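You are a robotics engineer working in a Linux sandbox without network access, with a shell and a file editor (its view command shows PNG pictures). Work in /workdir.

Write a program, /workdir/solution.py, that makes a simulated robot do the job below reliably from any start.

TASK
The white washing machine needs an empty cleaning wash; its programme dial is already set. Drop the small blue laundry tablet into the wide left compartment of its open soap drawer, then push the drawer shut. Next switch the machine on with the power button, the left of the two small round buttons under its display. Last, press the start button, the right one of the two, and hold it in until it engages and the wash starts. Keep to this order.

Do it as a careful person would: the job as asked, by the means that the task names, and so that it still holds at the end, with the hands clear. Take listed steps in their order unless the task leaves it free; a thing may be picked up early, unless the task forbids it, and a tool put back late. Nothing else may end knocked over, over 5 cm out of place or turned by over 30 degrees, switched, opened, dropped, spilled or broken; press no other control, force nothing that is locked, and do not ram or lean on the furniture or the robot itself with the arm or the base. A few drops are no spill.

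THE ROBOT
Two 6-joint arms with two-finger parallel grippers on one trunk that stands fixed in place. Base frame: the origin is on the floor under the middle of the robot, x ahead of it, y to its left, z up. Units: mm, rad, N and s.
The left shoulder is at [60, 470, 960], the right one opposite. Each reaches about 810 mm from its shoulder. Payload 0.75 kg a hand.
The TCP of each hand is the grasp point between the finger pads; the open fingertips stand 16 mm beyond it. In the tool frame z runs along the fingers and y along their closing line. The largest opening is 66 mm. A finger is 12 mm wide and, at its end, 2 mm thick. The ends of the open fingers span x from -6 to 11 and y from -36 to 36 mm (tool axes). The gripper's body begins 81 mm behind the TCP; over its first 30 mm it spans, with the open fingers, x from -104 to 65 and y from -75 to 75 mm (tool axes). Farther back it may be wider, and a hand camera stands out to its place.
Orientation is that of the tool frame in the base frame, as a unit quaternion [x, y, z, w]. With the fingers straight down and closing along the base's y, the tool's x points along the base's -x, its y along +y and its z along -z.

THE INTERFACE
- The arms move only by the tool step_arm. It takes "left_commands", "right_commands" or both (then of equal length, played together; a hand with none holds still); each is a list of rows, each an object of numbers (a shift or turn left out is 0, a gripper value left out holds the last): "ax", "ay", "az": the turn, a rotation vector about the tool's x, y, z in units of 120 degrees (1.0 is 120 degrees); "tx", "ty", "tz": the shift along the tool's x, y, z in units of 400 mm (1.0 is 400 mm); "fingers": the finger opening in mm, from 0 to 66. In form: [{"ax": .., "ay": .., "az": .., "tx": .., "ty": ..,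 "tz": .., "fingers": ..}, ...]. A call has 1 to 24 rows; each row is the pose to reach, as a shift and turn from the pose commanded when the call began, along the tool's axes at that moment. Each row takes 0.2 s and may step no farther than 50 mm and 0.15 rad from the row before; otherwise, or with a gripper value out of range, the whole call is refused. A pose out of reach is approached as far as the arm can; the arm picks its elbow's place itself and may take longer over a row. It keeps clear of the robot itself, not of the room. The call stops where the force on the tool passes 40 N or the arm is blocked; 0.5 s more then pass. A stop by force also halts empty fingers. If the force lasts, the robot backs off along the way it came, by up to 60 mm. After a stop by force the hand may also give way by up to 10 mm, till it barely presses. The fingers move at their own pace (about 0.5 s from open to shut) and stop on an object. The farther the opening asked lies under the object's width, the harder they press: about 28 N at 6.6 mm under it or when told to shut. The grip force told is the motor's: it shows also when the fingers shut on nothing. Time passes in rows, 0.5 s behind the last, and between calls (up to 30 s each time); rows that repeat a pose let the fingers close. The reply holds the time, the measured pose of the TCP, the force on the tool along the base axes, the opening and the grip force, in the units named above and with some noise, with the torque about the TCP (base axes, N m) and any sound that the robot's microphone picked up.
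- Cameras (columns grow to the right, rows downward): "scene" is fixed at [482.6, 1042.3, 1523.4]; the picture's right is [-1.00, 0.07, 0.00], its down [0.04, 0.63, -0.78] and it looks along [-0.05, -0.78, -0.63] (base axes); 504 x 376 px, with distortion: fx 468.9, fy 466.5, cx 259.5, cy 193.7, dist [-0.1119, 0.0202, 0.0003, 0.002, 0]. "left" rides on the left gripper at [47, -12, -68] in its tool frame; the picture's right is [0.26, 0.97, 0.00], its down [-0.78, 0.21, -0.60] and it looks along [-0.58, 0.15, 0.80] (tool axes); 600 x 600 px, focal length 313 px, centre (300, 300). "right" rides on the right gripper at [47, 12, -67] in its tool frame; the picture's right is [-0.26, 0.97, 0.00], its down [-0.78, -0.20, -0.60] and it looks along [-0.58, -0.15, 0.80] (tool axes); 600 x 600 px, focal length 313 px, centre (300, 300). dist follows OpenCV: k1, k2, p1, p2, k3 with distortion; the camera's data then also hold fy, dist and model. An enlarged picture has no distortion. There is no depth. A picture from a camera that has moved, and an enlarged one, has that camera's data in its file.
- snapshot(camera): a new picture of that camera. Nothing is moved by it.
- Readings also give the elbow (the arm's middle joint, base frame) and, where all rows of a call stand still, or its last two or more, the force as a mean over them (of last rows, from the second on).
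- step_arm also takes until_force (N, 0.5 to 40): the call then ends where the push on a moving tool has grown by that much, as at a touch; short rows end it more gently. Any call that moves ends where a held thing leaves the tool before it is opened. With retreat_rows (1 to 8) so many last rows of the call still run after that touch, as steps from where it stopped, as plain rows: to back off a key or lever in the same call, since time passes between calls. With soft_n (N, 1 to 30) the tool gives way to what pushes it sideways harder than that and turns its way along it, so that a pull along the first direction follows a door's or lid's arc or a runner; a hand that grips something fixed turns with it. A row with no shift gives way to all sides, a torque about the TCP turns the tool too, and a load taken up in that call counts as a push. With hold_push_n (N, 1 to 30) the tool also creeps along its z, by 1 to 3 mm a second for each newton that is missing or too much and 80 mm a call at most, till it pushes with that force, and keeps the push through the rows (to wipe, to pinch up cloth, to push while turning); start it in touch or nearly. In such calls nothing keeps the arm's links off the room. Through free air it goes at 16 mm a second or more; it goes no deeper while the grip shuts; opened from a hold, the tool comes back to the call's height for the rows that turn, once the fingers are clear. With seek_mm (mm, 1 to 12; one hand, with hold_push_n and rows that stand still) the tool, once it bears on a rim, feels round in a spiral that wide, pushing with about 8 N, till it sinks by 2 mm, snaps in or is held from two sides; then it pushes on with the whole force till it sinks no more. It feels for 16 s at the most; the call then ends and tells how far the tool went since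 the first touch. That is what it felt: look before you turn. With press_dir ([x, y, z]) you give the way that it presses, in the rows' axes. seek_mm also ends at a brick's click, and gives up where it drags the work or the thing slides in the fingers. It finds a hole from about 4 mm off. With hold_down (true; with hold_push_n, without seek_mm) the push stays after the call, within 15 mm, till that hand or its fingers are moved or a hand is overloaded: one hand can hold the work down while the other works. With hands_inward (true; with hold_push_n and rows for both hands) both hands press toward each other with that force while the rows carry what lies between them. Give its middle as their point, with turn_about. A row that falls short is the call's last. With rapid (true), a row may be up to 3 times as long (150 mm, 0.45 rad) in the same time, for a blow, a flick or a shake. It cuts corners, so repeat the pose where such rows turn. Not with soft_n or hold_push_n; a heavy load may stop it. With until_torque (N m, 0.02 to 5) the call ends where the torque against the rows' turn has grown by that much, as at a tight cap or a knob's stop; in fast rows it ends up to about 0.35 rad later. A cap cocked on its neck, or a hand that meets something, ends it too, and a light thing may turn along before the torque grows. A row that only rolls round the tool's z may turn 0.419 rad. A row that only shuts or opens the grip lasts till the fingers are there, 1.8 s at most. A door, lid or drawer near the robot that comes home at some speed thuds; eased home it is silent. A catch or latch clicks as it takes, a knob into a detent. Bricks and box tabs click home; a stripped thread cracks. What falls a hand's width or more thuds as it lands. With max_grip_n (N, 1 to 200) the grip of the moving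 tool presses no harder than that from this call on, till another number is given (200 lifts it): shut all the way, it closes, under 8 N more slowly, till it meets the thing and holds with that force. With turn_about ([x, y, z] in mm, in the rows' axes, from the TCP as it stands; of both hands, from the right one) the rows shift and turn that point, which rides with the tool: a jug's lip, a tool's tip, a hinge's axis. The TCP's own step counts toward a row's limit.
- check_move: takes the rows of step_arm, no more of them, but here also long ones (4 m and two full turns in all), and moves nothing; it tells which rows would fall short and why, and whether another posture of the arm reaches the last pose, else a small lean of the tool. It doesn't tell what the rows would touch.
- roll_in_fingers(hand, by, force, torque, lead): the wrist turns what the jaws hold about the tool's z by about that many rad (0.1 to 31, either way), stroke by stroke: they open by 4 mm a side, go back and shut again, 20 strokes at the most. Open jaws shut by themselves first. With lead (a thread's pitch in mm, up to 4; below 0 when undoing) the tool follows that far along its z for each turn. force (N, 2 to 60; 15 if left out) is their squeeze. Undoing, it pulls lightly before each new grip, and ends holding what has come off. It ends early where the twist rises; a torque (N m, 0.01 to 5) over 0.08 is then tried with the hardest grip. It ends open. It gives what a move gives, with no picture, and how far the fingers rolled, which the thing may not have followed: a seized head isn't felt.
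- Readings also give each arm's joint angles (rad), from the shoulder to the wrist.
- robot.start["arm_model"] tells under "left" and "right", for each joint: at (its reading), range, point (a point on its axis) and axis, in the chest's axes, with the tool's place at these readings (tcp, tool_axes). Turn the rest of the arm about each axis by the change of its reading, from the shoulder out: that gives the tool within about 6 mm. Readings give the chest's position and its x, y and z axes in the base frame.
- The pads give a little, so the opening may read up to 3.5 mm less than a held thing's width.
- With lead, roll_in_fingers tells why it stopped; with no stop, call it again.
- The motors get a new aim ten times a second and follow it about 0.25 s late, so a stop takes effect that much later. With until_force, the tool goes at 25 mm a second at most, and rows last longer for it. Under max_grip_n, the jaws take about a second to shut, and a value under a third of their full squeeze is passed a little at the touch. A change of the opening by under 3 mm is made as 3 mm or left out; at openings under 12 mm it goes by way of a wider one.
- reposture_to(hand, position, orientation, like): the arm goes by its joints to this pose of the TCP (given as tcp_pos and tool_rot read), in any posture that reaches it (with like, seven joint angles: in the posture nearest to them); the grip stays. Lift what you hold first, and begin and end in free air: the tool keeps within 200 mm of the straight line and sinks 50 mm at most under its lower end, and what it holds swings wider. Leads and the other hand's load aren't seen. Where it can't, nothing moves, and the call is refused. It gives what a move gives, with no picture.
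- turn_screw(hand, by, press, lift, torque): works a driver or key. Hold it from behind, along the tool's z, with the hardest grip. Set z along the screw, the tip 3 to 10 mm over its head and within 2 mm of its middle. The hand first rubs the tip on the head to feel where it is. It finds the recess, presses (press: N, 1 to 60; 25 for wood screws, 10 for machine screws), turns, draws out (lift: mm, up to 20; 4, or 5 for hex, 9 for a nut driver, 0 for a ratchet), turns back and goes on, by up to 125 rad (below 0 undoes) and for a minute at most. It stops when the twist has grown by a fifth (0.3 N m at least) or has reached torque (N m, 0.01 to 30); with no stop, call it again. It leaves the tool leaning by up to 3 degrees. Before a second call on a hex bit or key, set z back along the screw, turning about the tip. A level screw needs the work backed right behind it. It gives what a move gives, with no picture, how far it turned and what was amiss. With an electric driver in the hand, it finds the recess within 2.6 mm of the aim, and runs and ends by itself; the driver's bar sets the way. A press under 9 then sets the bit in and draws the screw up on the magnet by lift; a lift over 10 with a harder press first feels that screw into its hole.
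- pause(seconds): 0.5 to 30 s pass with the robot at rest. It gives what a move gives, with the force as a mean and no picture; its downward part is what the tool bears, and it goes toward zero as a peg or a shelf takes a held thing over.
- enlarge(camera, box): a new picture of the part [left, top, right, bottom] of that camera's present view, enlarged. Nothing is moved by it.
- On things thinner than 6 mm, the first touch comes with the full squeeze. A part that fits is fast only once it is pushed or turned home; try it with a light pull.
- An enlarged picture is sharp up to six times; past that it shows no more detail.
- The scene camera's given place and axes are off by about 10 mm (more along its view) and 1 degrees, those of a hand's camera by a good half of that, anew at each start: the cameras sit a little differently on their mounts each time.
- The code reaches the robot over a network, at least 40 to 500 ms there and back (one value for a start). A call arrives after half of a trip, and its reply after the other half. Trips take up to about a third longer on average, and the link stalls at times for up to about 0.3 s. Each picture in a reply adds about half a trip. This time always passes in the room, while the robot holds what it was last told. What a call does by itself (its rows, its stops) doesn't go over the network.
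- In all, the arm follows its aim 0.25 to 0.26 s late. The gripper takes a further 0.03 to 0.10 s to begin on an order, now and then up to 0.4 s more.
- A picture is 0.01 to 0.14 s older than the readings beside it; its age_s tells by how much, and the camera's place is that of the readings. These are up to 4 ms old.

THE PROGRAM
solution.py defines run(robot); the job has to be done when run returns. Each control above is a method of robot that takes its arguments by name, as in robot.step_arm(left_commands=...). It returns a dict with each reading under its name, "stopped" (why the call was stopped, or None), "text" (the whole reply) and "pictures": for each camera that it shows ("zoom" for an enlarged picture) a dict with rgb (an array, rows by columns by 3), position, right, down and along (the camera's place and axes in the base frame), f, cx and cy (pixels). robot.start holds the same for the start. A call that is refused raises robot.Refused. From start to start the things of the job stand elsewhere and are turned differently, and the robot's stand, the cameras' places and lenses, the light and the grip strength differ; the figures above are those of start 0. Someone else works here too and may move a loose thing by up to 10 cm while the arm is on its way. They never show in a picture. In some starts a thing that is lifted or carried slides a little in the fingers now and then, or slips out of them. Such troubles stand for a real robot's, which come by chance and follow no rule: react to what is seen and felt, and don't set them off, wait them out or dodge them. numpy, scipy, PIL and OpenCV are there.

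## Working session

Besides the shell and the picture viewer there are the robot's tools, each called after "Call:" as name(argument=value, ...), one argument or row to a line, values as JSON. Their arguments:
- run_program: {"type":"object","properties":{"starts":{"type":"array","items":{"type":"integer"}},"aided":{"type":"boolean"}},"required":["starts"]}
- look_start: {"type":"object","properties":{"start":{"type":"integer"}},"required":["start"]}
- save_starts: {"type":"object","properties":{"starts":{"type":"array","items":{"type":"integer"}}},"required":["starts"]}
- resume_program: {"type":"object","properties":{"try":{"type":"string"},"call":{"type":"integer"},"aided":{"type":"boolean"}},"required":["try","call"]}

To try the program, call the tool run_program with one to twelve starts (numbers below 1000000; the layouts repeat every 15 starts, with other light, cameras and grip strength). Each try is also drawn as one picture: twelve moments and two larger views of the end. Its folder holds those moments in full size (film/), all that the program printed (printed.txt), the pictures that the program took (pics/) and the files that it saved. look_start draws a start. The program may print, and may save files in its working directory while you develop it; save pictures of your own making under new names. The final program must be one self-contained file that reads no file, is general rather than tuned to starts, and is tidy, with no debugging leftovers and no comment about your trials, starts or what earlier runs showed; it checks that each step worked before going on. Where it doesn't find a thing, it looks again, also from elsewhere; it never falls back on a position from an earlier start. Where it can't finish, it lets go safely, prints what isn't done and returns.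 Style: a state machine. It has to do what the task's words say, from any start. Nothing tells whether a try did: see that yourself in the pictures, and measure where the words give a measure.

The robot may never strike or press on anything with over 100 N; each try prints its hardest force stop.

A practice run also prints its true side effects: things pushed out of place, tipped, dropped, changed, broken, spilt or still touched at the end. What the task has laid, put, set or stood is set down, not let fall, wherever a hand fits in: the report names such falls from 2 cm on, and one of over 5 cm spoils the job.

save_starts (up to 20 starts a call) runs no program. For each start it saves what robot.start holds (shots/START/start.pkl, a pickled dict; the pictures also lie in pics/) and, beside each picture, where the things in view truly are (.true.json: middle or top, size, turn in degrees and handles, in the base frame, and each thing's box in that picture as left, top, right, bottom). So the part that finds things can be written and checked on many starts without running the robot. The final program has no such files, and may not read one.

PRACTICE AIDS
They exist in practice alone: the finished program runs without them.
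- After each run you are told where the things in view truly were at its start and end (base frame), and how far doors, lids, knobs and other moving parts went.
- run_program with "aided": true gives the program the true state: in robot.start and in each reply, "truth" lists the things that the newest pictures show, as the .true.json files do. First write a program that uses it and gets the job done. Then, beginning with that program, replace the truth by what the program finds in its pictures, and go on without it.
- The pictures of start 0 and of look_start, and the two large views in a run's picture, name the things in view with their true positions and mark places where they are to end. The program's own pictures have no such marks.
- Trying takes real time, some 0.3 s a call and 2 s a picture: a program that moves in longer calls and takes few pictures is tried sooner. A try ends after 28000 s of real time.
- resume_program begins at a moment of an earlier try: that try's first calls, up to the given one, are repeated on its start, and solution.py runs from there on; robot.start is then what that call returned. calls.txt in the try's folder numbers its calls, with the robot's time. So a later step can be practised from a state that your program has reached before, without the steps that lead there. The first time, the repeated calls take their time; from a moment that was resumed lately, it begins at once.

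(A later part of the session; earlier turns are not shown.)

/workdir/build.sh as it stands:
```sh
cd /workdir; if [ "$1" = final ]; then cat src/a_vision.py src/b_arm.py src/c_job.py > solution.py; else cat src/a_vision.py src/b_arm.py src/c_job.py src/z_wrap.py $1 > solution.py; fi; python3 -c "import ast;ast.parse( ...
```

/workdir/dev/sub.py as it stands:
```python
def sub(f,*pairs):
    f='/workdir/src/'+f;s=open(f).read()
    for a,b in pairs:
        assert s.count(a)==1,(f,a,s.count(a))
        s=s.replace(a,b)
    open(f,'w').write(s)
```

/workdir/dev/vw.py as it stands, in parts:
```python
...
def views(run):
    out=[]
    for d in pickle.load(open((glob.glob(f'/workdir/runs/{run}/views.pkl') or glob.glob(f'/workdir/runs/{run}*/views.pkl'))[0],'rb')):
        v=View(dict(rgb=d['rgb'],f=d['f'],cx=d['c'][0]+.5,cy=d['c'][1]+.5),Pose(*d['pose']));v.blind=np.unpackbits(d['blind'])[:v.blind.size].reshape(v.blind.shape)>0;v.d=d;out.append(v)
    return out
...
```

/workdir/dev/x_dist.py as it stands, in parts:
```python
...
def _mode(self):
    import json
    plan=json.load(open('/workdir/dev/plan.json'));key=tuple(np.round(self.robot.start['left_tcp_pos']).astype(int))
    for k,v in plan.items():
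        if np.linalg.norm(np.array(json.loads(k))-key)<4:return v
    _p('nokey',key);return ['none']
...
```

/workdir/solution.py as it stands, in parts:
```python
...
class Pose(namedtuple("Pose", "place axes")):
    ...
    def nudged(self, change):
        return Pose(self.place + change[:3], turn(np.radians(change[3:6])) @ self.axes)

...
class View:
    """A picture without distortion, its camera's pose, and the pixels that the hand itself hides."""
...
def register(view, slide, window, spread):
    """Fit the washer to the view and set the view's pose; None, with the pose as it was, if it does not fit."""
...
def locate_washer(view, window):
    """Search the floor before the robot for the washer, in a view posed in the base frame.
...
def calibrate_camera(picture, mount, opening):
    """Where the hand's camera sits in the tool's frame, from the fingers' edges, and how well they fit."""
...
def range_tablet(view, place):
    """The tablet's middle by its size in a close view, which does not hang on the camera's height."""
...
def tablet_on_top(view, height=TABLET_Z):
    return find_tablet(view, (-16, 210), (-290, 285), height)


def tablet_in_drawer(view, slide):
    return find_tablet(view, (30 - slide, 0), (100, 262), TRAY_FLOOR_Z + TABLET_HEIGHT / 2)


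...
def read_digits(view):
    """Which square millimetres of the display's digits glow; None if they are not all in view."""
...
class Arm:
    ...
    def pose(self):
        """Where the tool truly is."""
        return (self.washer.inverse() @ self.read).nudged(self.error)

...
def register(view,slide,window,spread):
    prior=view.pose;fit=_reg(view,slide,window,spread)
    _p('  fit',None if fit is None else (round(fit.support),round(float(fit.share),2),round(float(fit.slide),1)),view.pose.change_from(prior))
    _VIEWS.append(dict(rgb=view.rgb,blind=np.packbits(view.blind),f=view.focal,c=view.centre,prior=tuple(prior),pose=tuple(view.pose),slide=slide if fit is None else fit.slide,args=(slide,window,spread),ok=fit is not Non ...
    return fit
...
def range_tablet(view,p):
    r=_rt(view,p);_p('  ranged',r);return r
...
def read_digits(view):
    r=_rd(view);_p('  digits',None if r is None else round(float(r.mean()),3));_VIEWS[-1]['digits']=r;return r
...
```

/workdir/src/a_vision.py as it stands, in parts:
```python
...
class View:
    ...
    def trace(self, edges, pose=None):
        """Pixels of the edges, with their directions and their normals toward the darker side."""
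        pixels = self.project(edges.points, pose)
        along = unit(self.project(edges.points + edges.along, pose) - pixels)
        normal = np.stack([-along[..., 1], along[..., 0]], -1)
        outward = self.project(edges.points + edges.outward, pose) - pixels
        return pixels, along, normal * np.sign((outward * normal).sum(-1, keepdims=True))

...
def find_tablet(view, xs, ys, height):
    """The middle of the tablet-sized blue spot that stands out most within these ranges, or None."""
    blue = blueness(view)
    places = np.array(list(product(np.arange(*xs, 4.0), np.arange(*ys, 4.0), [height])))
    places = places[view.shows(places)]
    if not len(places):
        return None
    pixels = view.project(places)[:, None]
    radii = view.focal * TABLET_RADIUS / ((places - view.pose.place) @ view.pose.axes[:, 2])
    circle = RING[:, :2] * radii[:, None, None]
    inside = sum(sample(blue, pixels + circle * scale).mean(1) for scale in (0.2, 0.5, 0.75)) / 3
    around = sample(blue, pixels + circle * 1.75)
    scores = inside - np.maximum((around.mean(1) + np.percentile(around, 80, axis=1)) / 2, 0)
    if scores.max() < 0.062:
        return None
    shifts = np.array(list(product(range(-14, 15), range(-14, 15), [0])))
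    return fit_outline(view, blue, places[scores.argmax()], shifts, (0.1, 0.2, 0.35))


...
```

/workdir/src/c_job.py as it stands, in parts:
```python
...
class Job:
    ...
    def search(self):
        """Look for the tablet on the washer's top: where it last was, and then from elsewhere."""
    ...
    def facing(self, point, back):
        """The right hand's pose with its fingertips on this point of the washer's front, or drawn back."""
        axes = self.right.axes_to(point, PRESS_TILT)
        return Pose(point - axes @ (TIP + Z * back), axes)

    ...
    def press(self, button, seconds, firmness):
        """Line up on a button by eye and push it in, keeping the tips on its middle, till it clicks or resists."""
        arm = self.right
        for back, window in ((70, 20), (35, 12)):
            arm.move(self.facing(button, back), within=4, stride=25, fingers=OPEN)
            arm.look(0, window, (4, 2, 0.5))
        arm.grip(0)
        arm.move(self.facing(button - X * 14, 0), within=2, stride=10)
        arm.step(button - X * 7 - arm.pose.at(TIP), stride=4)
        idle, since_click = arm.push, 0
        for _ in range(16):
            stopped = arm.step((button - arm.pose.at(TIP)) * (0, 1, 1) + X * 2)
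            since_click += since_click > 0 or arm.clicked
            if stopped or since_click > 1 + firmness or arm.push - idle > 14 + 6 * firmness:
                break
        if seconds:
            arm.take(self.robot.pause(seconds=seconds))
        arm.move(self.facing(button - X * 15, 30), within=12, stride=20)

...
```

Call:
run_program(
  starts=[0,1,2,5,6,8],
)

```text
start 0: the program ran to its end; ended at 151 s after 101 calls; force stops 0; side effects: none; picture: runs/015_start0/film.png
truly, at the start (base frame, mm): laundry tablet middle [679.0, 210.0, 865.0], turned -157.0 degrees; washer soap drawer middle [537.0, 255.0, 770.0], slid to 180.0 (shut 0.0, open 200.0); washer power button middle [634.0, -80.0, 760.0], slid to -0.0 (shut 0.0, open 2.0); washer start button middle [634.0, -185.0, 760.0], slid to -0.0 (shut 0.0, open 2.0); washer program dial middle [626.0, 75.0, 776.0], turned to 45.0 degrees (shut 0.0, open 315.0); dryer program dial middle [606.0, 695.0, 776.0], turned to 0.0 degrees (shut 0.0, open 315.0); utility room door lever middle [545.0, -485.0, 950.0], turned to -0.0 degrees (shut 0.0, open 40.0)
truly, at the end (base frame, mm): washer soap drawer middle [717.0, 255.0, 770.0], slid to 0.0 (shut 0.0, open 200.0); washer power button middle [634.0, -80.0, 760.0], slid to -0.0 (shut 0.0, open 2.0); washer start button middle [634.0, -185.0, 760.0], slid to -0.0 (shut 0.0, open 2.0); utility room door lever middle [545.0, -485.0, 950.0], turned to -0.0 degrees (shut 0.0, open 40.0); washer program dial middle [626.0, 75.0, 776.0], turned to 45.0 degrees (shut 0.0, open 315.0); painter rag middle [857.0, -31.0, 851.0], its own corners [[698.0, 74.0, 851.0], [748.0, -181.0, 852.0], [1007.0, -133.0, 851.0], [956.0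, 122.0, 852.0]], 100% lying open
truly, parts that move: washer soap drawer slides from 0 (shut) to 200 (open) mm: 180 at the start, 0 to 180 on the way, 0 at the end; washer power button slides from 0 (shut) to 2 (open) mm: -0 at the start, -0 to 1.9 on the way, -0 at the end; washer start button slides from 0 (shut) to 2 (open) mm: -0 at the start, -0 to 2 on the way, -0 at the end; washer program dial turns from 0 (shut) to 315 (open) degrees: 45 at the start, 45 to 45 on the way, 45 at the end; dryer program dial turns from 0 (shut) to 315 (open) degrees: 0 at the start, 0 to 0 on the way, 0 at the end; utility room door lever turns from 0 (shut) to 40 (open) degrees: -0 at the start, -0 to -0 on the way, -0 at the end; dryer start button slides from 0 (shut) to 2 (open) mm: -0 at the start, -0 to -0 on the way, -0 at the end; dryer power button slides from 0 (shut) to 2 (open) mm: -0 at the start, -0 to -0 on the way, -0 at the end
The tablet is in the drawer, the drawer is shut and the wash is running.

start 1: the program ran to its end; ended at 174 s after 91 calls; force stops 1, the hardest at 48 N; side effects: none; picture: runs/015_start1/film.png
truly, at the start (base frame, mm): laundry tablet middle [671.0, 189.0, 865.0], turned 102.0 degrees; washer soap drawer inside top [560.0, 249.0, 741.0], turned -90.0 degrees; washer soap drawer middle [537.0, 206.0, 770.0], slid to 180.0 (shut 0.0, open 200.0); washer power button middle [634.0, -130.0, 760.0], slid to -0.0 (shut 0.0, open 2.0); washer start button middle [634.0, -235.0, 760.0], slid to -0.0 (shut 0.0, open 2.0); washer program dial middle [626.0, 25.0, 776.0], turned to 45.0 degrees (shut 0.0, open 315.0); dryer start button middle [614.0, 385.0, 760.0], slid to -0.0 (shut 0.0, open 2.0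)
truly, at the end (base frame, mm): washer soap drawer middle [717.0, 206.0, 770.0], slid to -0.0 (shut 0.0, open 200.0); utility room door lever middle [545.0, -535.0, 950.0], turned to -0.0 degrees (shut 0.0, open 40.0); washer program dial middle [626.0, 25.0, 776.0], turned to 45.0 degrees (shut 0.0, open 315.0); painter rag middle [857.0, -81.0, 851.0], its own corners [[697.0, 24.0, 851.0], [748.0, -231.0, 852.0], [1007.0, -183.0, 851.0], [956.0, 72.0, 852.0]], 100% lying open
truly, parts that move: washer soap drawer slides from 0 (shut) to 200 (open) mm: 180 at the start, 0 to 180 on the way, -0 at the end; washer power button slides from 0 (shut) to 2 (open) mm: -0 at the start, -0 to 2 on the way, -0 at the end; washer start button slides from 0 (shut) to 2 (open) mm: -0 at the start, -0 to 2 on the way, -0 at the end; washer program dial turns from 0 (shut) to 315 (open) degrees: 45 at the start, 45 to 45 on the way, 45 at the end; dryer start button slides from 0 (shut) to 2 (open) mm: -0 at the start, -0 to -0 on the way, -0 at the end; utility room door lever turns from 0 (shut) to 40 (open) degrees: -0 at the start, -0 to -0 on the way, -0 at the end; dryer program dial turns from 0 (shut) to 315 (open) degrees: 0 at the start, 0 to 0 on the way, 0 at the end; washer door turns from 0 (shut) to 130 (open) degrees: 0 at the start, 0 to 0 on the way, 0 at the end
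The tablet is in the drawer, the drawer is shut and the wash is running.

start 2: the program ran to its end; ended at 175 s after 107 calls; force stops 1, the hardest at 40 N; side effects: none; picture: runs/015_start2/film.png
truly, at the start (base frame, mm): laundry tablet middle [623.0, 62.0, 865.0], turned -109.0 degrees; washer soap drawer inside top [510.0, 249.0, 741.0], turned -90.0 degrees; washer soap drawer middle [487.0, 206.0, 770.0], slid to 180.0 (shut 0.0, open 200.0); washer power button middle [584.0, -130.0, 760.0], slid to -0.0 (shut 0.0, open 2.0); washer start button middle [584.0, -235.0, 760.0], slid to -0.0 (shut 0.0, open 2.0); washer program dial middle [576.0, 25.0, 776.0], turned to 45.0 degrees (shut 0.0, open 315.0); utility room door lever middle [495.0, -535.0, 950.0], turned to -0.0 degrees (shut 0.0, open 40.0)
truly, at the end (base frame, mm): washer soap drawer middle [667.0, 206.0, 770.0], slid to -0.0 (shut 0.0, open 200.0); utility room door lever middle [495.0, -535.0, 950.0], turned to -0.0 degrees (shut 0.0, open 40.0); washer program dial middle [576.0, 25.0, 776.0], turned to 45.0 degrees (shut 0.0, open 315.0); painter rag middle [807.0, -81.0, 851.0], its own corners [[647.0, 24.0, 851.0], [698.0, -231.0, 852.0], [957.0, -183.0, 851.0], [906.0, 72.0, 852.0]], 100% lying open; dryer start button middle [564.0, 385.0, 760.0], slid to -0.0 (shut 0.0, open 2.0)
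truly, parts that move: washer soap drawer slides from 0 (shut) to 200 (open) mm: 180 at the start, -0 to 180 on the way, -0 at the end; washer power button slides from 0 (shut) to 2 (open) mm: -0 at the start, -0 to 2 on the way, -0 at the end; washer start button slides from 0 (shut) to 2 (open) mm: -0 at the start, -0 to 2 on the way, -0 at the end; washer program dial turns from 0 (shut) to 315 (open) degrees: 45 at the start, 45 to 45 on the way, 45 at the end; utility room door lever turns from 0 (shut) to 40 (open) degrees: -0 at the start, -0 to -0 on the way, -0 at the end; dryer start button slides from 0 (shut) to 2 (open) mm: -0 at the start, -0 to -0 on the way, -0 at the end; washer door turns from 0 (shut) to 130 (open) degrees: 0 at the start, 0 to 0 on the way, 0 at the end; dryer power button slides from 0 (shut) to 2 (open) mm: -0 at the start, -0 to -0 on the way, -0 at the end
The tablet is in the drawer, the drawer is shut and the wash is running.

start 5: the program ran to its end; ended at 176 s after 115 calls; force stops 0; side effects: none; picture: runs/015_start5/film.png
truly, at the start (base frame, mm): laundry tablet middle [662.0, 123.0, 865.0], turned 143.0 degrees; washer soap drawer inside top [510.0, 249.0, 741.0], turned -90.0 degrees; washer soap drawer middle [487.0, 205.0, 770.0], slid to 180.0 (shut 0.0, open 200.0); washer power button middle [584.0, -130.0, 760.0], slid to -0.0 (shut 0.0, open 2.0); washer start button middle [584.0, -235.0, 760.0], slid to -0.0 (shut 0.0, open 2.0); washer program dial middle [576.0, 25.0, 776.0], turned to 45.0 degrees (shut 0.0, open 315.0)
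truly, at the end (base frame, mm): washer soap drawer middle [667.0, 205.0, 770.0], slid to 0.0 (shut 0.0, open 200.0); washer power button middle [584.0, -130.0, 760.0], slid to -0.0 (shut 0.0, open 2.0); washer start button middle [584.0, -235.0, 760.0], slid to -0.0 (shut 0.0, open 2.0); utility room door lever middle [495.0, -535.0, 950.0], turned to -0.0 degrees (shut 0.0, open 40.0); washer program dial middle [576.0, 25.0, 776.0], turned to 45.0 degrees (shut 0.0, open 315.0); painter rag middle [807.0, -81.0, 851.0], its own corners [[647.0, 24.0, 851.0], [698.0, -231.0, 852.0], [957.0, -183.0, 851.0], [906.0, 72.0, 852.0]], 100% lying open
truly, parts that move: washer soap drawer slides from 0 (shut) to 200 (open) mm: 180 at the start, 0 to 180 on the way, 0 at the end; washer power button slides from 0 (shut) to 2 (open) mm: -0 at the start, -0 to 2 on the way, -0 at the end; washer start button slides from 0 (shut) to 2 (open) mm: -0 at the start, -0 to 2 on the way, -0 at the end; washer program dial turns from 0 (shut) to 315 (open) degrees: 45 at the start, 45 to 45 on the way, 45 at the end; utility room door lever turns from 0 (shut) to 40 (open) degrees: -0 at the start, -0 to -0 on the way, -0 at the end; dryer start button slides from 0 (shut) to 2 (open) mm: -0 at the start, -0 to -0 on the way, -0 at the end; dryer program dial turns from 0 (shut) to 315 (open) degrees: 0 at the start, 0 to 0 on the way, 0 at the end; washer door turns from 0 (shut) to 130 (open) degrees: 0 at the start, 0 to 0 on the way, 0 at the end
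The tablet is in the drawer, the drawer is shut and the wash is running.

start 6: the program ran to its end; ended at 64 s after 33 calls; force stops 0; side effects: none; picture: runs/015_start6/film.png
truly, at the start (base frame, mm): laundry tablet middle [633.0, 131.0, 865.0], turned -38.0 degrees; washer soap drawer inside top [510.0, 199.0, 741.0], turned -90.0 degrees; washer soap drawer middle [487.0, 156.0, 770.0], slid to 180.0 (shut 0.0, open 200.0); washer power button middle [584.0, -180.0, 760.0], slid to -0.0 (shut 0.0, open 2.0); washer start button middle [584.0, -285.0, 760.0], slid to -0.0 (shut 0.0, open 2.0); washer program dial middle [576.0, -25.0, 776.0], turned to 45.0 degrees (shut 0.0, open 315.0)
truly, at the end (base frame, mm): laundry tablet middle [506.0, 221.0, 756.0], turned -92.0 degrees; washer soap drawer inside top [510.0, 199.0, 741.0], turned -90.0 degrees; washer soap drawer middle [487.0, 156.0, 770.0], slid to 180.0 (shut 0.0, open 200.0); washer start button middle [584.0, -285.0, 760.0], slid to -0.0 (shut 0.0, open 2.0); washer program dial middle [576.0, -25.0, 776.0], turned to 45.0 degrees (shut 0.0, open 315.0); rubber mixing bowl middle [799.0, 150.0, 893.0], turned -90.0 degrees; utility room door lever middle [495.0, -585.0, 950.0], turned to -0.0 degrees (shut 0.0, open 40.0)
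truly, parts that move: washer soap drawer slides from 0 (shut) to 200 (open) mm: 180 at the start, 180 to 180 on the way, 180 at the end; washer power button slides from 0 (shut) to 2 (open) mm: -0 at the start, -0 to -0 on the way, -0 at the end; washer start button slides from 0 (shut) to 2 (open) mm: -0 at the start, -0 to -0 on the way, -0 at the end; washer program dial turns from 0 (shut) to 315 (open) degrees: 45 at the start, 45 to 45 on the way, 45 at the end; utility room door lever turns from 0 (shut) to 40 (open) degrees: -0 at the start, -0 to -0 on the way, -0 at the end; dryer start button slides from 0 (shut) to 2 (open) mm: -0 at the start, -0 to -0 on the way, -0 at the end; dryer program dial turns from 0 (shut) to 315 (open) degrees: 0 at the start, 0 to 0 on the way, 0 at the end; washer door turns from 0 (shut) to 130 (open) degrees: 0 at the start, 0 to 0 on the way, 0 at the end
Stopped: test. Not done: the tablet is not in the wide compartment; the drawer is not shut; the machine is not switched on; the wash is not started.

start 8: the program ran to its end; ended at 154 s after 96 calls; force stops 0; side effects: none; picture: runs/015_start8/film.png
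truly, at the start (base frame, mm): laundry tablet middle [614.0, 60.0, 865.0], turned 167.0 degrees; washer soap drawer inside top [510.0, 199.0, 741.0], turned -90.0 degrees; washer soap drawer middle [487.0, 155.0, 770.0], slid to 180.0 (shut 0.0, open 200.0); washer power button middle [584.0, -180.0, 760.0], slid to -0.0 (shut 0.0, open 2.0); washer start button middle [584.0, -285.0, 760.0], slid to -0.0 (shut 0.0, open 2.0); washer program dial middle [576.0, -25.0, 776.0], turned to 45.0 degrees (shut 0.0, open 315.0); dryer start button middle [564.0, 335.0, 760.0], slid to -0.0 (shut 0.0, open 2.0); rubber mixing bowl middle [729.0, 150.0, 893.0], turned -90.0 degrees
truly, at the end (base frame, mm): washer soap drawer middle [667.0, 155.0, 770.0], slid to 0.0 (shut 0.0, open 200.0); utility room door lever middle [495.0, -585.0, 950.0], turned to -0.0 degrees (shut 0.0, open 40.0); washer program dial middle [576.0, -25.0, 776.0], turned to 45.0 degrees (shut 0.0, open 315.0); painter rag middle [807.0, -131.0, 851.0], its own corners [[647.0, -26.0, 851.0], [698.0, -281.0, 852.0], [957.0, -233.0, 851.0], [906.0, 22.0, 852.0]], 100% lying open
truly, parts that move: washer soap drawer slides from 0 (shut) to 200 (open) mm: 180 at the start, 0 to 180 on the way, 0 at the end; washer power button slides from 0 (shut) to 2 (open) mm: -0 at the start, -0 to 2 on the way, -0 at the end; washer start button slides from 0 (shut) to 2 (open) mm: -0 at the start, -0 to 2 on the way, -0 at the end; washer program dial turns from 0 (shut) to 315 (open) degrees: 45 at the start, 45 to 45 on the way, 45 at the end; dryer start button slides from 0 (shut) to 2 (open) mm: -0 at the start, -0 to -0 on the way, -0 at the end; utility room door lever turns from 0 (shut) to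 40 (open) degrees: -0 at the start, -0 to -0 on the way, -0 at the end; dryer program dial turns from 0 (shut) to 315 (open) degrees: 0 at the start, 0 to 0 on the way, 0 at the end; dryer power button slides from 0 (shut) to 2 (open) mm: -0 at the start, -0 to -0 on the way, -0 at the end
The tablet is in the drawer, the drawer is shut and the wash is running.
```

```bash
cd /workdir; python3 dev/sm.py 015; grep -h "MODE" runs/015*/trace.txt; grep -A12 "STATE find_washer" runs/015_start0/trace.txt | cut -c1-200; sed -n '/STATE shut_drawer/,/STATE face_buttons/p' runs/015_start2/trace.txt | cut -c1-220;  sed -n '/STATE switch_on/,$p' runs/015_start5/trace.txt | cut -c1-160 | grep -v "d=[0-9]\.[0-9] .*  $"
```

```text
015_start0 MODEN None LOOK_ 40,137 LINE_ PICK 42,131,865 42,129,864 42,130,864 CARRY DROP CHECK -81,246 SHUT_ <click> PRESS <click> PRESS <click> d0.072
015_start1 MODED 31,163 LOOK_ 32,165 LINE_ PICK 35,166,863 35,167,864 35,168,864 CARRY DROP CHECK -83,247 SHUT_ <click> STOP( the force on the tool passed its limit ) s1.8 PRESS <click> PRESS <click> d0.181
015_start2 MODES 33,37 LOOK_ None LINE_ PICK 33,34,869 32,34,868 32,33,868 CARRY DROP CHECK -85,247 SHUT_ s25.6 SHUT_ s13.5 SHUT_ STOP( the force on the tool passed its limit ) <click> s-0.3 PRESS <click> PRESS <click> d0.066
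015_start5 MODEM 73,96 LOOK_ None LINE_ PICK 81,107,865 83,108,864 81,108,866 CARRY DROP CHECK -87,246 SHUT_ <click> PRESS PRESS <click> PRESS <click> d0.065
015_start6 MODEG 44,155 LOOK_ 44,157 LINE_ PICK 53,158,859 51,154,859 48,152,860 CARRY LET_G
015_start8 MODEN None LOOK_ 26,85 LINE_ PICK 24,86,874 24,87,872 24,87,872 CARRY DROP CHECK -83,248 SHUT_ <click> PRESS <click> PRESS <click> d0.075
STATE MODEnoscene
STATE MODEdeaf
STATE MODEshort
STATE MODEmiss
STATE MODEgiveup
STATE MODEnoscene
STATE find_washer
  #1 step r t=2.8 n=7 d=266.0 [ 283.2 -350.2 1060.7] F [10.2  5.7  3.6] op 66.1 0.1  
  #3 step l t=4.8 n=6 d=214.4 [ 220.8  562.3 1151.4] F [7.4 5.8 8.3] op 66.1 0.1  
  #5 step l t=6.4 n=4 d=105.5 [ 295.7  498.  1123.1] F [-0.4  1.6  7.5] op 66.1 0.1  
  fit None [0. 0. 0. 0. 0. 0.]
  fit None [0. 0. 0. 0. 0. 0.]
  fit None [0. 0. 0. 0. 0. 0.]
  fit (166, 0.87, 179.8) [-2.4 50.8  3.1 -4.1 -0.2 -2.2]
  tablet None
STATE look_over
  #7 step l t=12.1 n=7 d=249.7 [-190.3  190.8 1032. ] F [-15.3   8.3  -8.3] op 66.1 0.0  
  fit (407, 0.95, 181.9) [-15.   48.2   3.1  -4.8   2.5   0.8]
  tablet [ 40. 137. 865.]
STATE shut_drawer
  #39 step l t=67.8 n=3 d=0.0 [-238.4  184.9  821.8] F [ 1.9 -3.   1.4] op 0.0 22.8  
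  #40 step l t=69.2 n=3 d=33.2 [-209.8  187.6  813.1] F [-8.5  8.3  5.9] op 0.0 23.2  
  #41 step l t=72.7 n=14 d=60.1 [-152.   186.2  811.7] F [-11.8   8.    6.6] op 0.0 22.7  
  #42 step l t=75.5 n=10 d=42.2 [-110.5  185.   810.8] F [-13.2   8.6   5.9] op 0.0 22.6  
  #43 step l t=78.2 n=10 d=40.8 [-71.  184.9 811.8] F [-13.2   9.3   5.9] op 0.0 22.9  
  #44 step l t=80.9 n=10 d=41.3 [-29.9 184.4 811.3] F [-15.7   9.2   4.7] op 0.0 22.5  
  #45 step l t=82.0 n=20 d=55.2 [-28.5 185.6 810. ] F [ 8.9 -6.1 -2.6] op 0.0 23.1 stopped in row 2 (left hand): the force on the tool changed by as much as was asked; the c 
  #46 step l t=83.2 n=19 d=53.8 [-28.1 185.5 810.4] F [ 3.8 -2.2  0.3] op 0.0 22.9 stopped in row 2 (left hand): the force on the tool changed by as much as was asked; the c 
  #47 step l t=85.1 n=6 d=95.4 [-120.7  184.6  835.8] F [11.5 -8.8 -8.6] op 65.8 0.1  
  fit (244, 0.94, 25.6) [-8.5  3.1 -1.4  0.2  0.9 -0.4]
STATE shut_drawer
  #49 step l t=87.8 n=3 d=0.0 [-130.1  187.7  833.4] F [10.  -7.6 -7.6] op 0.0 25.2  
  #50 step l t=89.5 n=5 d=76.0 [-58.  184.7 823.7] F [-12.    7.4   4.7] op 0.0 25.5  
  #51 step l t=90.7 n=2 d=12.2 [-57.7 186.  811.9] F [-10.9   7.    6.5] op 0.0 25.9  
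  #52 step l t=92.8 n=7 d=27.9 [-27.  185.8 812.8] F [-15.7   9.6   5. ] op 0.0 25.9  
  #53 step l t=93.9 n=19 d=52.2 [-25.8 185.8 813.1] F [ 4.9 -3.9  0.5] op 0.0 25.9 stopped in row 2 (left hand): the force on the tool changed by as much as was asked; the c 
  #54 step l t=95.3 n=19 d=51.0 [-24.4 185.3 814.5] F [ 6.4 -4.7 -0.8] op 0.0 25.4 stopped in row 3 (left hand): the force on the tool changed by as much as was asked; the c 
  #55 step l t=97.2 n=6 d=94.0 [-117.1  186.6  831.2] F [12.2 -9.  -8.1] op 65.4 0.0  
  fit (240, 0.94, 13.5) [-0.  0. -0. -0. -0. -0.]
STATE shut_drawer
  #57 step l t=99.9 n=3 d=0.0 [-118.4  186.6  831.2] F [ 6.8 -5.3 -8.6] op 0.0 26.0  
  #58 step l t=101.6 n=5 d=75.7 [-44.6 188.4 827.8] F [-11.3   6.9   5.8] op 0.0 25.9  
  #59 step l t=102.7 n=2 d=16.4 [-42.9 184.7 811.7] F [-11.8  10.3   4.7] op 0.0 25.6  
  #60 step l t=106.1 n=24 d=68.1 [-14.7 181.8 810.8] F [ 2.9 -2.7  2.6] op 0.0 26.5 stopped in row 13 (left hand): the force on the tool changed by as much as was asked; the  
  #61 step l t=107.8 n=10 d=40.2 [-11.3 181.7 810.3] F [ 3.6 -3.2 -0.2] op 0.2 0.5 stopped in row 5 (left hand): the force on the tool passed its limit at 40 N (the readings heard: click
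  #62 step l t=109.9 n=7 d=103.5 [-109.4  185.5  834. ] F [12.2 -9.3 -8.6] op 65.9 0.1  
  #63 step l t=112.7 n=10 d=383.7 [-309.2  437.3 1047.4] F [ 3.2 -2.9 -8.8] op 65.9 0.0  
STATE face_buttons
STATE switch_on
  #51 step r t=95.6 n=4 d=62.4 [ -86.2 -252.7  820.2] F [-10.3  -4.6   6.8] op 65.9 0.1  
  fit (459, 0.9, 0.0) [ 1.   0.1  1.5  0.1  0.1 -0.1]
  digits 0.0
STATE press [  -4. -177.  760.] 0 0
  #53 step r t=98.0 n=3 d=46.6 [ -68.7 -221.3  794. ] F [-10.   -6.8   7.4] op 65.9 0.1  
  fit (428, 0.93, 0.0) [ 2.6 -0.3 -2.  -0.  -0.9  0. ]
  #56 step r t=101.3 n=3 d=32.2 [ -44.7 -204.1  778.1] F [-11.1  -6.9   7.8] op 65.9 0.0  
  fit (428, 0.93, 0.0) [ 1.4 -1.9  0.2  0.3 -0.2  0.6]
  #59 step r t=105.4 n=4 d=25.8 [ -31.5 -185.   766. ] F [-10.8  -8.8   8. ] op 0.0 25.7  
  #69 step r t=117.5 n=4 d=45.4 [ -52.  -203.5  764.5] F [ 12.1   5.7 -11.6] op 0.0 26.3  
  #70 step r t=118.6 n=2 d=14.3 [ -56.2 -201.5  776.8] F [ 10.8   5.5 -12.6] op 0.0 25.9  
STATE switch_on
  #71 step r t=120.3 n=5 d=71.9 [ -83.9 -247.   826. ] F [ 11.4   6.7 -10.6] op 65.9 0.0  
  fit (478, 0.9, 0.0) [-2.9  2.1  2.6 -0.2  1.4 -0.5]
  digits 0.0
STATE press [  -4. -155.  760.] 0 1
  #73 step r t=123.0 n=4 d=59.9 [ -66.  -200.2  806.3] F [-9.6 -7.   8.4] op 65.9 0.1  
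  #74 step r t=124.1 n=2 d=14.3 [ -70.7 -198.1  795.3] F [-7.6 -6.4  6.9] op 65.9 0.0  
  fit (454, 0.93, 0.0) [ 2.6 -0.3 -1.7 -0.1 -0.8  0. ]
  #76 step r t=126.5 n=3 d=34.2 [ -44.8 -180.   777.5] F [-11.8  -8.4   7.6] op 65.9 0.0  
  fit (387, 0.95, 0.0) [ 1.5 -1.9 -0.3  0.2 -0.5  0.5]
  #79 step r t=130.8 n=4 d=24.4 [ -29.9 -163.2  764.5] F [-11.5  -9.4   7.6] op 0.0 25.8  
  #84 step r t=136.7 n=3 d=11.8 [ -31.1 -164.6  766.8] F [-1.8 -1.8 -9.3] op 0.0 26.0  
  #87 step r t=140.3 n=2 d=11.7 [ -15.  -160.4  772.3] F [-12.8  -6.5  10.2] op 0.0 26.1  heard: click
  #90 step r t=144.1 n=4 d=45.6 [ -52.8 -189.1  753.4] F [ 10.4   5.1 -12.3] op 0.0 26.0  
  #91 step r t=145.4 n=3 d=26.6 [ -52.7 -180.7  776.1] F [ 10.9   6.3 -13.1] op 0.0 25.5  
STATE switch_on
  #92 step r t=147.2 n=5 d=88.8 [ -84.7 -249.6  825.8] F [ 10.7   7.4 -10.3] op 65.9 0.0  
  fit (462, 0.89, 0.0) [-3.9  2.   2.1 -0.2  1.3 -0.5]
  digits 0.246
STATE start_wash
STATE press [  -4. -260.  760.] 0 0
  #94 step r t=149.7 n=4 d=57.2 [ -70.4 -288.4  809.2] F [5.  4.  5.1] op 65.9 0.1  
  #95 step r t=150.8 n=2 d=18.2 [ -76.  -291.8  795. ] F [4.5 1.8 3.8] op 65.9 0.1  
  fit (379, 0.9, 0.0) [-0.2 -0.6 -5.3  0.  -2.  -0.2]
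  #97 step r t=153.3 n=3 d=35.7 [ -52.6 -281.5  774.4] F [-11.3  -4.1   7.3] op 65.9 0.1  
  fit (328, 0.85, 0.0) [ 2.  -0.6  2.   0.2  0.2  0.4]
  #101 step r t=158.7 n=4 d=23.4 [ -29.4 -268.2  767.8] F [-9.4 -6.   9.3] op 0.0 25.5  
  #109 step r t=167.8 n=2 d=2.3 [ -17.1 -264.9  766.4] F [-15.4  -6.1   9. ] op 0.0 25.6  heard: click
  #111 step r t=170.4 n=4 d=44.8 [ -55.1 -283.4  764.5] F [ 10.6   3.  -11.6] op 0.0 25.4  
  #112 step r t=171.6 n=2 d=14.7 [ -57.5 -278.2  779.1] F [  9.8   4.3 -13.2] op 0.0 25.8  
  #113 step r t=173.1 n=4 d=57.5 [ -84.3 -250.3  824.7] F [ 10.6   2.8 -12.7] op 65.9 0.0  
  fit (466, 0.9, 0.0) [-1.9  1.4  3.  -0.2  1.7 -0.3]
  digits 0.243
  differ 0.065
STATE finish
  #115 step r t=175.7 n=4 d=130.4 [-151.  -248.9  937.5] F [12.4  6.3 -9.1] op 65.9 0.0  
```

```bash
cd /workdir; sed -n '/#78 step/,/#91 step/p' runs/015_start5/trace.txt | cut -c1-160; sed -n '/#100 step/,/#111 step/p' runs/015_start5/trace.txt | cut -c1-160
cat > dev/t16.py <<'E'
import re,glob,numpy as np
for f in sorted(glob.glob('/workdir/runs/01[2-9]*/trace.txt')):
    T=open(f).read().split('STATE press')[1:];o=[]
    for t in T:
        t=t.split('STATE')[0];L=[l for l in t.split('\n') if l.startswith('  #')]
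        k=[i for i,l in enumerate(L) if ' d=0.0' in l and 'op 0.0' in l or 'op 0.' in l][0]
        L=L[k+1:];d=[float(re.search(r'd=([\d.]+)',l)[1]) for l in L]
        c=[i for i,l in enumerate(L) if 'click' in l]
        small=[x for x in d[1:(c[0]+2 if c else -2)]]
        P=np.array([list(map(float,re.findall(r'-?\d+\.?\d*',l[l.index('['):l.index(']')]))) for l in L])
        o.append('n=%d maxd=%.1f click@%s'%(len(small),max(small[1:]),P[c[0]].round(0) if c else None))
    print(f.split('/')[-2],' | '.join(o))
E
python3 dev/t16.py
```

```text
  #78 step r t=129.3 n=3 d=0.0 [ -43.4 -180.4  778.1] F [-9.5 -7.8  7.2] op 0.0 25.7  
  #79 step r t=130.8 n=4 d=24.4 [ -29.9 -163.2  764.5] F [-11.5  -9.4   7.6] op 0.0 25.8  
  #80 step r t=132.0 n=2 d=2.4 [ -30.4 -161.9  764.4] F [-1.4 -2.1  0.5] op 0.0 25.5  
  #81 step r t=133.1 n=2 d=2.5 [ -30.6 -162.   764.2] F [ 4.6  2.3 -2. ] op 0.0 26.1  
  #82 step r t=134.2 n=2 d=4.2 [ -33.7 -163.7  760.8] F [ 7.1  5.7 -8. ] op 0.0 25.3  
  #83 step r t=135.3 n=2 d=6.5 [ -34.2 -164.   760.1] F [ 6.2  5.2 -8. ] op 0.0 26.0  
  #84 step r t=136.7 n=3 d=11.8 [ -31.1 -164.6  766.8] F [-1.8 -1.8 -9.3] op 0.0 26.0  
  #85 step r t=138.0 n=3 d=7.4 [ -23.  -161.6  773.6] F [-8.4 -3.9 -3.2] op 0.0 26.0  
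  #86 step r t=139.2 n=2 d=7.4 [ -18.7 -160.9  777.8] F [-11.1  -5.7   6.8] op 0.0 25.5  
  #87 step r t=140.3 n=2 d=11.7 [ -15.  -160.4  772.3] F [-12.8  -6.5  10.2] op 0.0 26.1  heard: click
  #88 step r t=141.5 n=2 d=6.9 [ -14.5 -160.   770.5] F [-18.2  -8.1  15.6] op 0.0 25.2  
  #89 step r t=142.6 n=2 d=5.7 [ -14.  -160.   770.1] F [-30.  -14.   21.9] op 0.0 25.9  
  #90 step r t=144.1 n=4 d=45.6 [ -52.8 -189.1  753.4] F [ 10.4   5.1 -12.3] op 0.0 26.0  
  #91 step r t=145.4 n=3 d=26.6 [ -52.7 -180.7  776.1] F [ 10.9   6.3 -13.1] op 0.0 25.5  
  #100 step r t=157.1 n=3 d=0.0 [ -46.1 -279.8  778.9] F [-7.2 -0.9  7.2] op 0.0 25.7  
  #101 step r t=158.7 n=4 d=23.4 [ -29.4 -268.2  767.8] F [-9.4 -6.   9.3] op 0.0 25.5  
  #102 step r t=159.8 n=2 d=3.8 [ -30.2 -265.8  767.4] F [-5.6 -3.5  6.9] op 0.0 25.6  
  #103 step r t=161.1 n=3 d=5.2 [ -28.2 -263.9  766.9] F [-11.3  -4.2   8.5] op 0.0 26.4  
  #104 step r t=162.3 n=2 d=2.8 [ -26.4 -264.6  766.5] F [-11.3  -4.3   8.8] op 0.0 25.8  
  #105 step r t=163.4 n=2 d=2.4 [ -24.9 -266.5  766.4] F [-11.7  -4.7   8.2] op 0.0 25.4  
  #106 step r t=164.5 n=2 d=2.1 [ -22.2 -266.3  766.9] F [-11.8  -4.4   8.3] op 0.0 25.2  
  #107 step r t=165.6 n=2 d=2.1 [ -20.5 -265.6  766.3] F [-11.9  -4.1   8.2] op 0.0 25.5  
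  #108 step r t=166.7 n=2 d=2.0 [ -18.7 -264.8  766.4] F [-14.9  -5.1   9.5] op 0.0 26.2  
  #109 step r t=167.8 n=2 d=2.3 [ -17.1 -264.9  766.4] F [-15.4  -6.1   9. ] op 0.0 25.6  heard: click
  #110 step r t=168.9 n=2 d=2.3 [ -16.7 -265.1  766.3] F [-20.4  -6.2  11.4] op 0.0 25.7  
  #111 step r t=170.4 n=4 d=44.8 [ -55.1 -283.4  764.5] F [ 10.6   3.  -11.6] op 0.0 25.4  
012_start1234 n=7 maxd=3.6 click@[ -18. -161.  766.] | n=6 maxd=3.9 click@[ -20. -264.  766.]
012_start123456 n=8 maxd=7.1 click@[ -18. -161.  766.] | n=7 maxd=7.9 click@[ -18. -263.  766.]
012_start18 n=6 maxd=2.3 click@[ -18. -161.  766.] | n=7 maxd=7.6 click@[ -19. -264.  766.]
012_start27 n=6 maxd=2.9 click@[ -18. -162.  766.] | n=8 maxd=7.3 click@[ -18. -265.  767.]
012_start424242 n=6 maxd=3.8 click@[ -18. -162.  767.] | n=6 maxd=2.8 click@[ -19. -265.  766.]
012_start50007 n=7 maxd=3.0 click@[ -18. -162.  766.] | n=6 maxd=3.5 click@[ -18. -265.  766.]
012_start777777 n=7 maxd=3.6 click@[ -18. -162.  766.] | n=6 maxd=6.6 click@[ -20. -265.  768.]
012_start90001 
013_start0 n=8 maxd=3.7 click@[ -17. -162.  767.] | n=8 maxd=7.0 click@[ -17. -266.  766.]
013_start1 n=7 maxd=3.2 click@[ -17. -162.  766.] | n=7 maxd=6.7 click@[ -18. -264.  766.]
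013_start10 n=8 maxd=6.7 click@[ -17. -162.  766.] | n=5 maxd=2.4 click@[ -20. -264.  766.]
013_start11 n=7 maxd=3.1 click@[ -18. -162.  766.] | n=7 maxd=7.0 click@[ -18. -265.  766.]
013_start13 n=7 maxd=3.3 click@[ -18. -162.  767.] | n=7 maxd=3.3 click@[ -18. -265.  766.]
013_start2 n=8 maxd=7.7 click@[ -18. -161.  767.] | n=6 maxd=2.2 click@[ -19. -264.  766.]
013_start5 n=7 maxd=3.2 click@[ -17. -163.  766.] | n=8 maxd=2.9 click@[ -18. -266.  766.]
013_start6 n=9 maxd=7.1 click@[ -17. -160.  767.] | n=11 maxd=6.7 click@[ -18. -263.  769.]
013_start8 n=6 maxd=2.8 click@[ -18. -160.  767.] | n=6 maxd=3.0 click@[ -19. -264.  766.]
013_start9 n=6 maxd=3.6 click@[ -18. -162.  767.] | n=6 maxd=7.8 click@[ -19. -265.  767.]
014_start0 n=9 maxd=3.8 click@[ -16. -162.  766.] | n=8 maxd=7.0 click@[ -17. -266.  766.]
014_start1 n=7 maxd=7.2 click@[ -18. -161.  766.] | n=6 maxd=2.3 click@[ -19. -264.  767.]
014_start10 n=6 maxd=2.5 click@[ -18. -162.  766.] | n=7 maxd=7.2 click@[ -19. -264.  766.]
014_start13 n=8 maxd=7.0 click@[ -18. -162.  766.] | n=8 maxd=7.5 click@[ -18. -265.  766.]
014_start2 n=7 maxd=4.1 click@[ -18. -163.  766.] | n=7 maxd=7.6 click@[ -19. -265.  766.]
014_start5 n=7 maxd=4.4 click@[ -17. -162.  767.] | n=8 maxd=6.5 click@[ -18. -266.  767.]
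014_start6 n=7 maxd=6.7 click@[ -17. -161.  766.] | n=8 maxd=6.3 click@[ -19. -263.  767.]
014_start8 n=10 maxd=6.8 click@[ -19. -160.  769.] | n=6 maxd=2.5 click@[ -19. -263.  766.]
014_start90001 n=7 maxd=3.5 click@[ -17. -161.  767.] | n=6 maxd=2.8 click@[ -18. -264.  767.]
015_start0 n=8 maxd=7.2 click@[ -17. -163.  767.] | n=8 maxd=6.4 click@[ -18. -266.  766.]
015_start1 n=6 maxd=3.1 click@[ -18. -161.  766.] | n=6 maxd=2.8 click@[ -19. -264.  766.]
015_start2 n=9 maxd=6.8 click@[ -17. -162.  766.] | n=7 maxd=7.4 click@[ -20. -265.  766.]
015_start5 n=9 maxd=3.9 click@None | n=9 maxd=11.8 click@[ -15. -160.  772.] | n=9 maxd=5.2 click@[ -17. -265.  766.]
015_start6 
015_start8 n=6 maxd=2.8 click@[ -18. -160.  766.] | n=8 maxd=5.9 click@[ -18. -264.  766.]
```

```bash
cd /workdir; cat > tmp/e.py <<'E'
import sys;sys.path.insert(0,'/workdir/dev')
from sub import sub
sub('c_job.py',('self.facing(button - X * 14, 0), within=2, stride=10)','self.facing(button - X * 16, 0), within=4.5, stride=10)'))
E
python3 tmp/e.py; bash build.sh final
cat > dev/fuzz.py <<'E'
import sys,traceback,warnings;sys.path.insert(0,'/workdir/dev')
from vw import *
from multiprocessing import Pool
warnings.simplefilter('error')
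V=views('015_start5')
def one(seed):
    r=np.random.default_rng(seed);v0=V[r.integers(len(V))]
    rgb=[v0.rgb,v0.rgb*0,v0.rgb*0+255,r.integers(0,255,v0.rgb.shape).astype(np.uint8)][r.choice(4,p=[.55,.15,.15,.15])]
    k=r.choice([0.2,1,4])
    v=View(dict(rgb=rgb,f=v0.focal,cx=v0.centre[0]+.5,cy=v0.centre[1]+.5),v0.pose.nudged(r.normal(size=6)*[60,60,60,25,25,25]*k));v.blind=v0.blind
    try:
        f=register(v,r.choice([0,20,100,180]),int(r.choice([12,32])),(7,3,4))
        t=tablet_on_top(v)
        if t is not None:range_tablet(v,t)
        tablet_in_drawer(v,180);tablet_in_drawer(v,10);read_digits(v)
        if seed%10==0 and rgb.shape[0]==600:calibrate_camera(dict(rgb=rgb,f=v0.focal,cx=300,cy=300),Pose(np.array([47.,-12,-68]),np.array([[.26,.97,0],[-.78,.21,-.6],[-.58,.15,.8]]).T.dot(np.eye(3))),66)
        if seed%25==0:locate_washer(v,36)
    except Exception:return traceback.format_exc()[-500:]
with Pool(4) as p:R=p.map(one,range(300))
from collections import Counter
for k,n in Counter(R).most_common(6):print(n,k)
E
timeout 560 python3 dev/fuzz.py
python3 - <<'E'
import ast,re
s=open('/workdir/solution.py').read();t=ast.parse(s)
names=set()
for n in ast.walk(t):
    if isinstance(n,(ast.FunctionDef,ast.ClassDef)):names.add(n.name)
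    if isinstance(n,ast.Name) and isinstance(n.ctx,ast.Store):names.add(n.id)
    if isinstance(n,ast.Attribute) and isinstance(n.ctx,ast.Store):names.add(n.attr)
    if isinstance(n,ast.arg):names.add(n.arg)
print([n for n in names if len(re.findall(r'\b'+n+r'\b',s))<2], max(map(len,s.split('\n'))))
E
```

```text
903 solution.py
300 30 - slide, 0), (100, 262), TRAY_FLOOR_Z + TABLET_HEIGHT / 2)
  File "/workdir/src/a_vision.py", line 390, in find_tablet
    places = places[view.shows(places)]
                    ~~~~~~~~~~^^^^^^^^
  File "/workdir/src/a_vision.py", line 124, in shows
    pixels = self.project(points)
  File "/workdir/src/a_vision.py", line 119, in project
    local = (points - pose.place) @ pose.axes
             ~~~~~~~^~~~~~~~~~~~
ValueError: operands could not be broadcast together with shapes (0,) (3,) 

['__matmul__'] 119Exception ignored in: <_io.FileIO name='/workdir/runs/015_start5/views.pkl' mode='rb' closefd=True>
Traceback (most recent call last):
  File "/workdir/dev/vw.py", line 8, in views
    for d in pickle.load(open((glob.glob(f'/workdir/runs/{run}/views.pkl') or glob.glob(f'/workdir/runs/{run}*/views.pkl'))[0],'rb')):
ResourceWarning: unclosed file <_io.BufferedReader name='/workdir/runs/015_start5/views.pkl'>
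```

```bash
cd /workdir; cat > tmp/e.py <<'E'
import sys;sys.path.insert(0,'/workdir/dev')
from sub import sub
sub('a_vision.py',('np.arange(*ys, 4.0), [height])))','np.arange(*ys, 4.0), [height]))).reshape(-1, 3)'))
E
python3 tmp/e.py; timeout 570 python3 dev/fuzz.py 2>&1 | head -60
```

```text
Exception ignored in: <_io.FileIO name='/workdir/runs/015_start5/views.pkl' mode='rb' closefd=True>
Traceback (most recent call last):
  File "/workdir/dev/vw.py", line 8, in views
    for d in pickle.load(open((glob.glob(f'/workdir/runs/{run}/views.pkl') or glob.glob(f'/workdir/runs/{run}*/views.pkl'))[0],'rb')):
ResourceWarning: unclosed file <_io.BufferedReader name='/workdir/runs/015_start5/views.pkl'>
300 None
```

```bash
cd /workdir; bash build.sh
```

```text
958 solution.py
```

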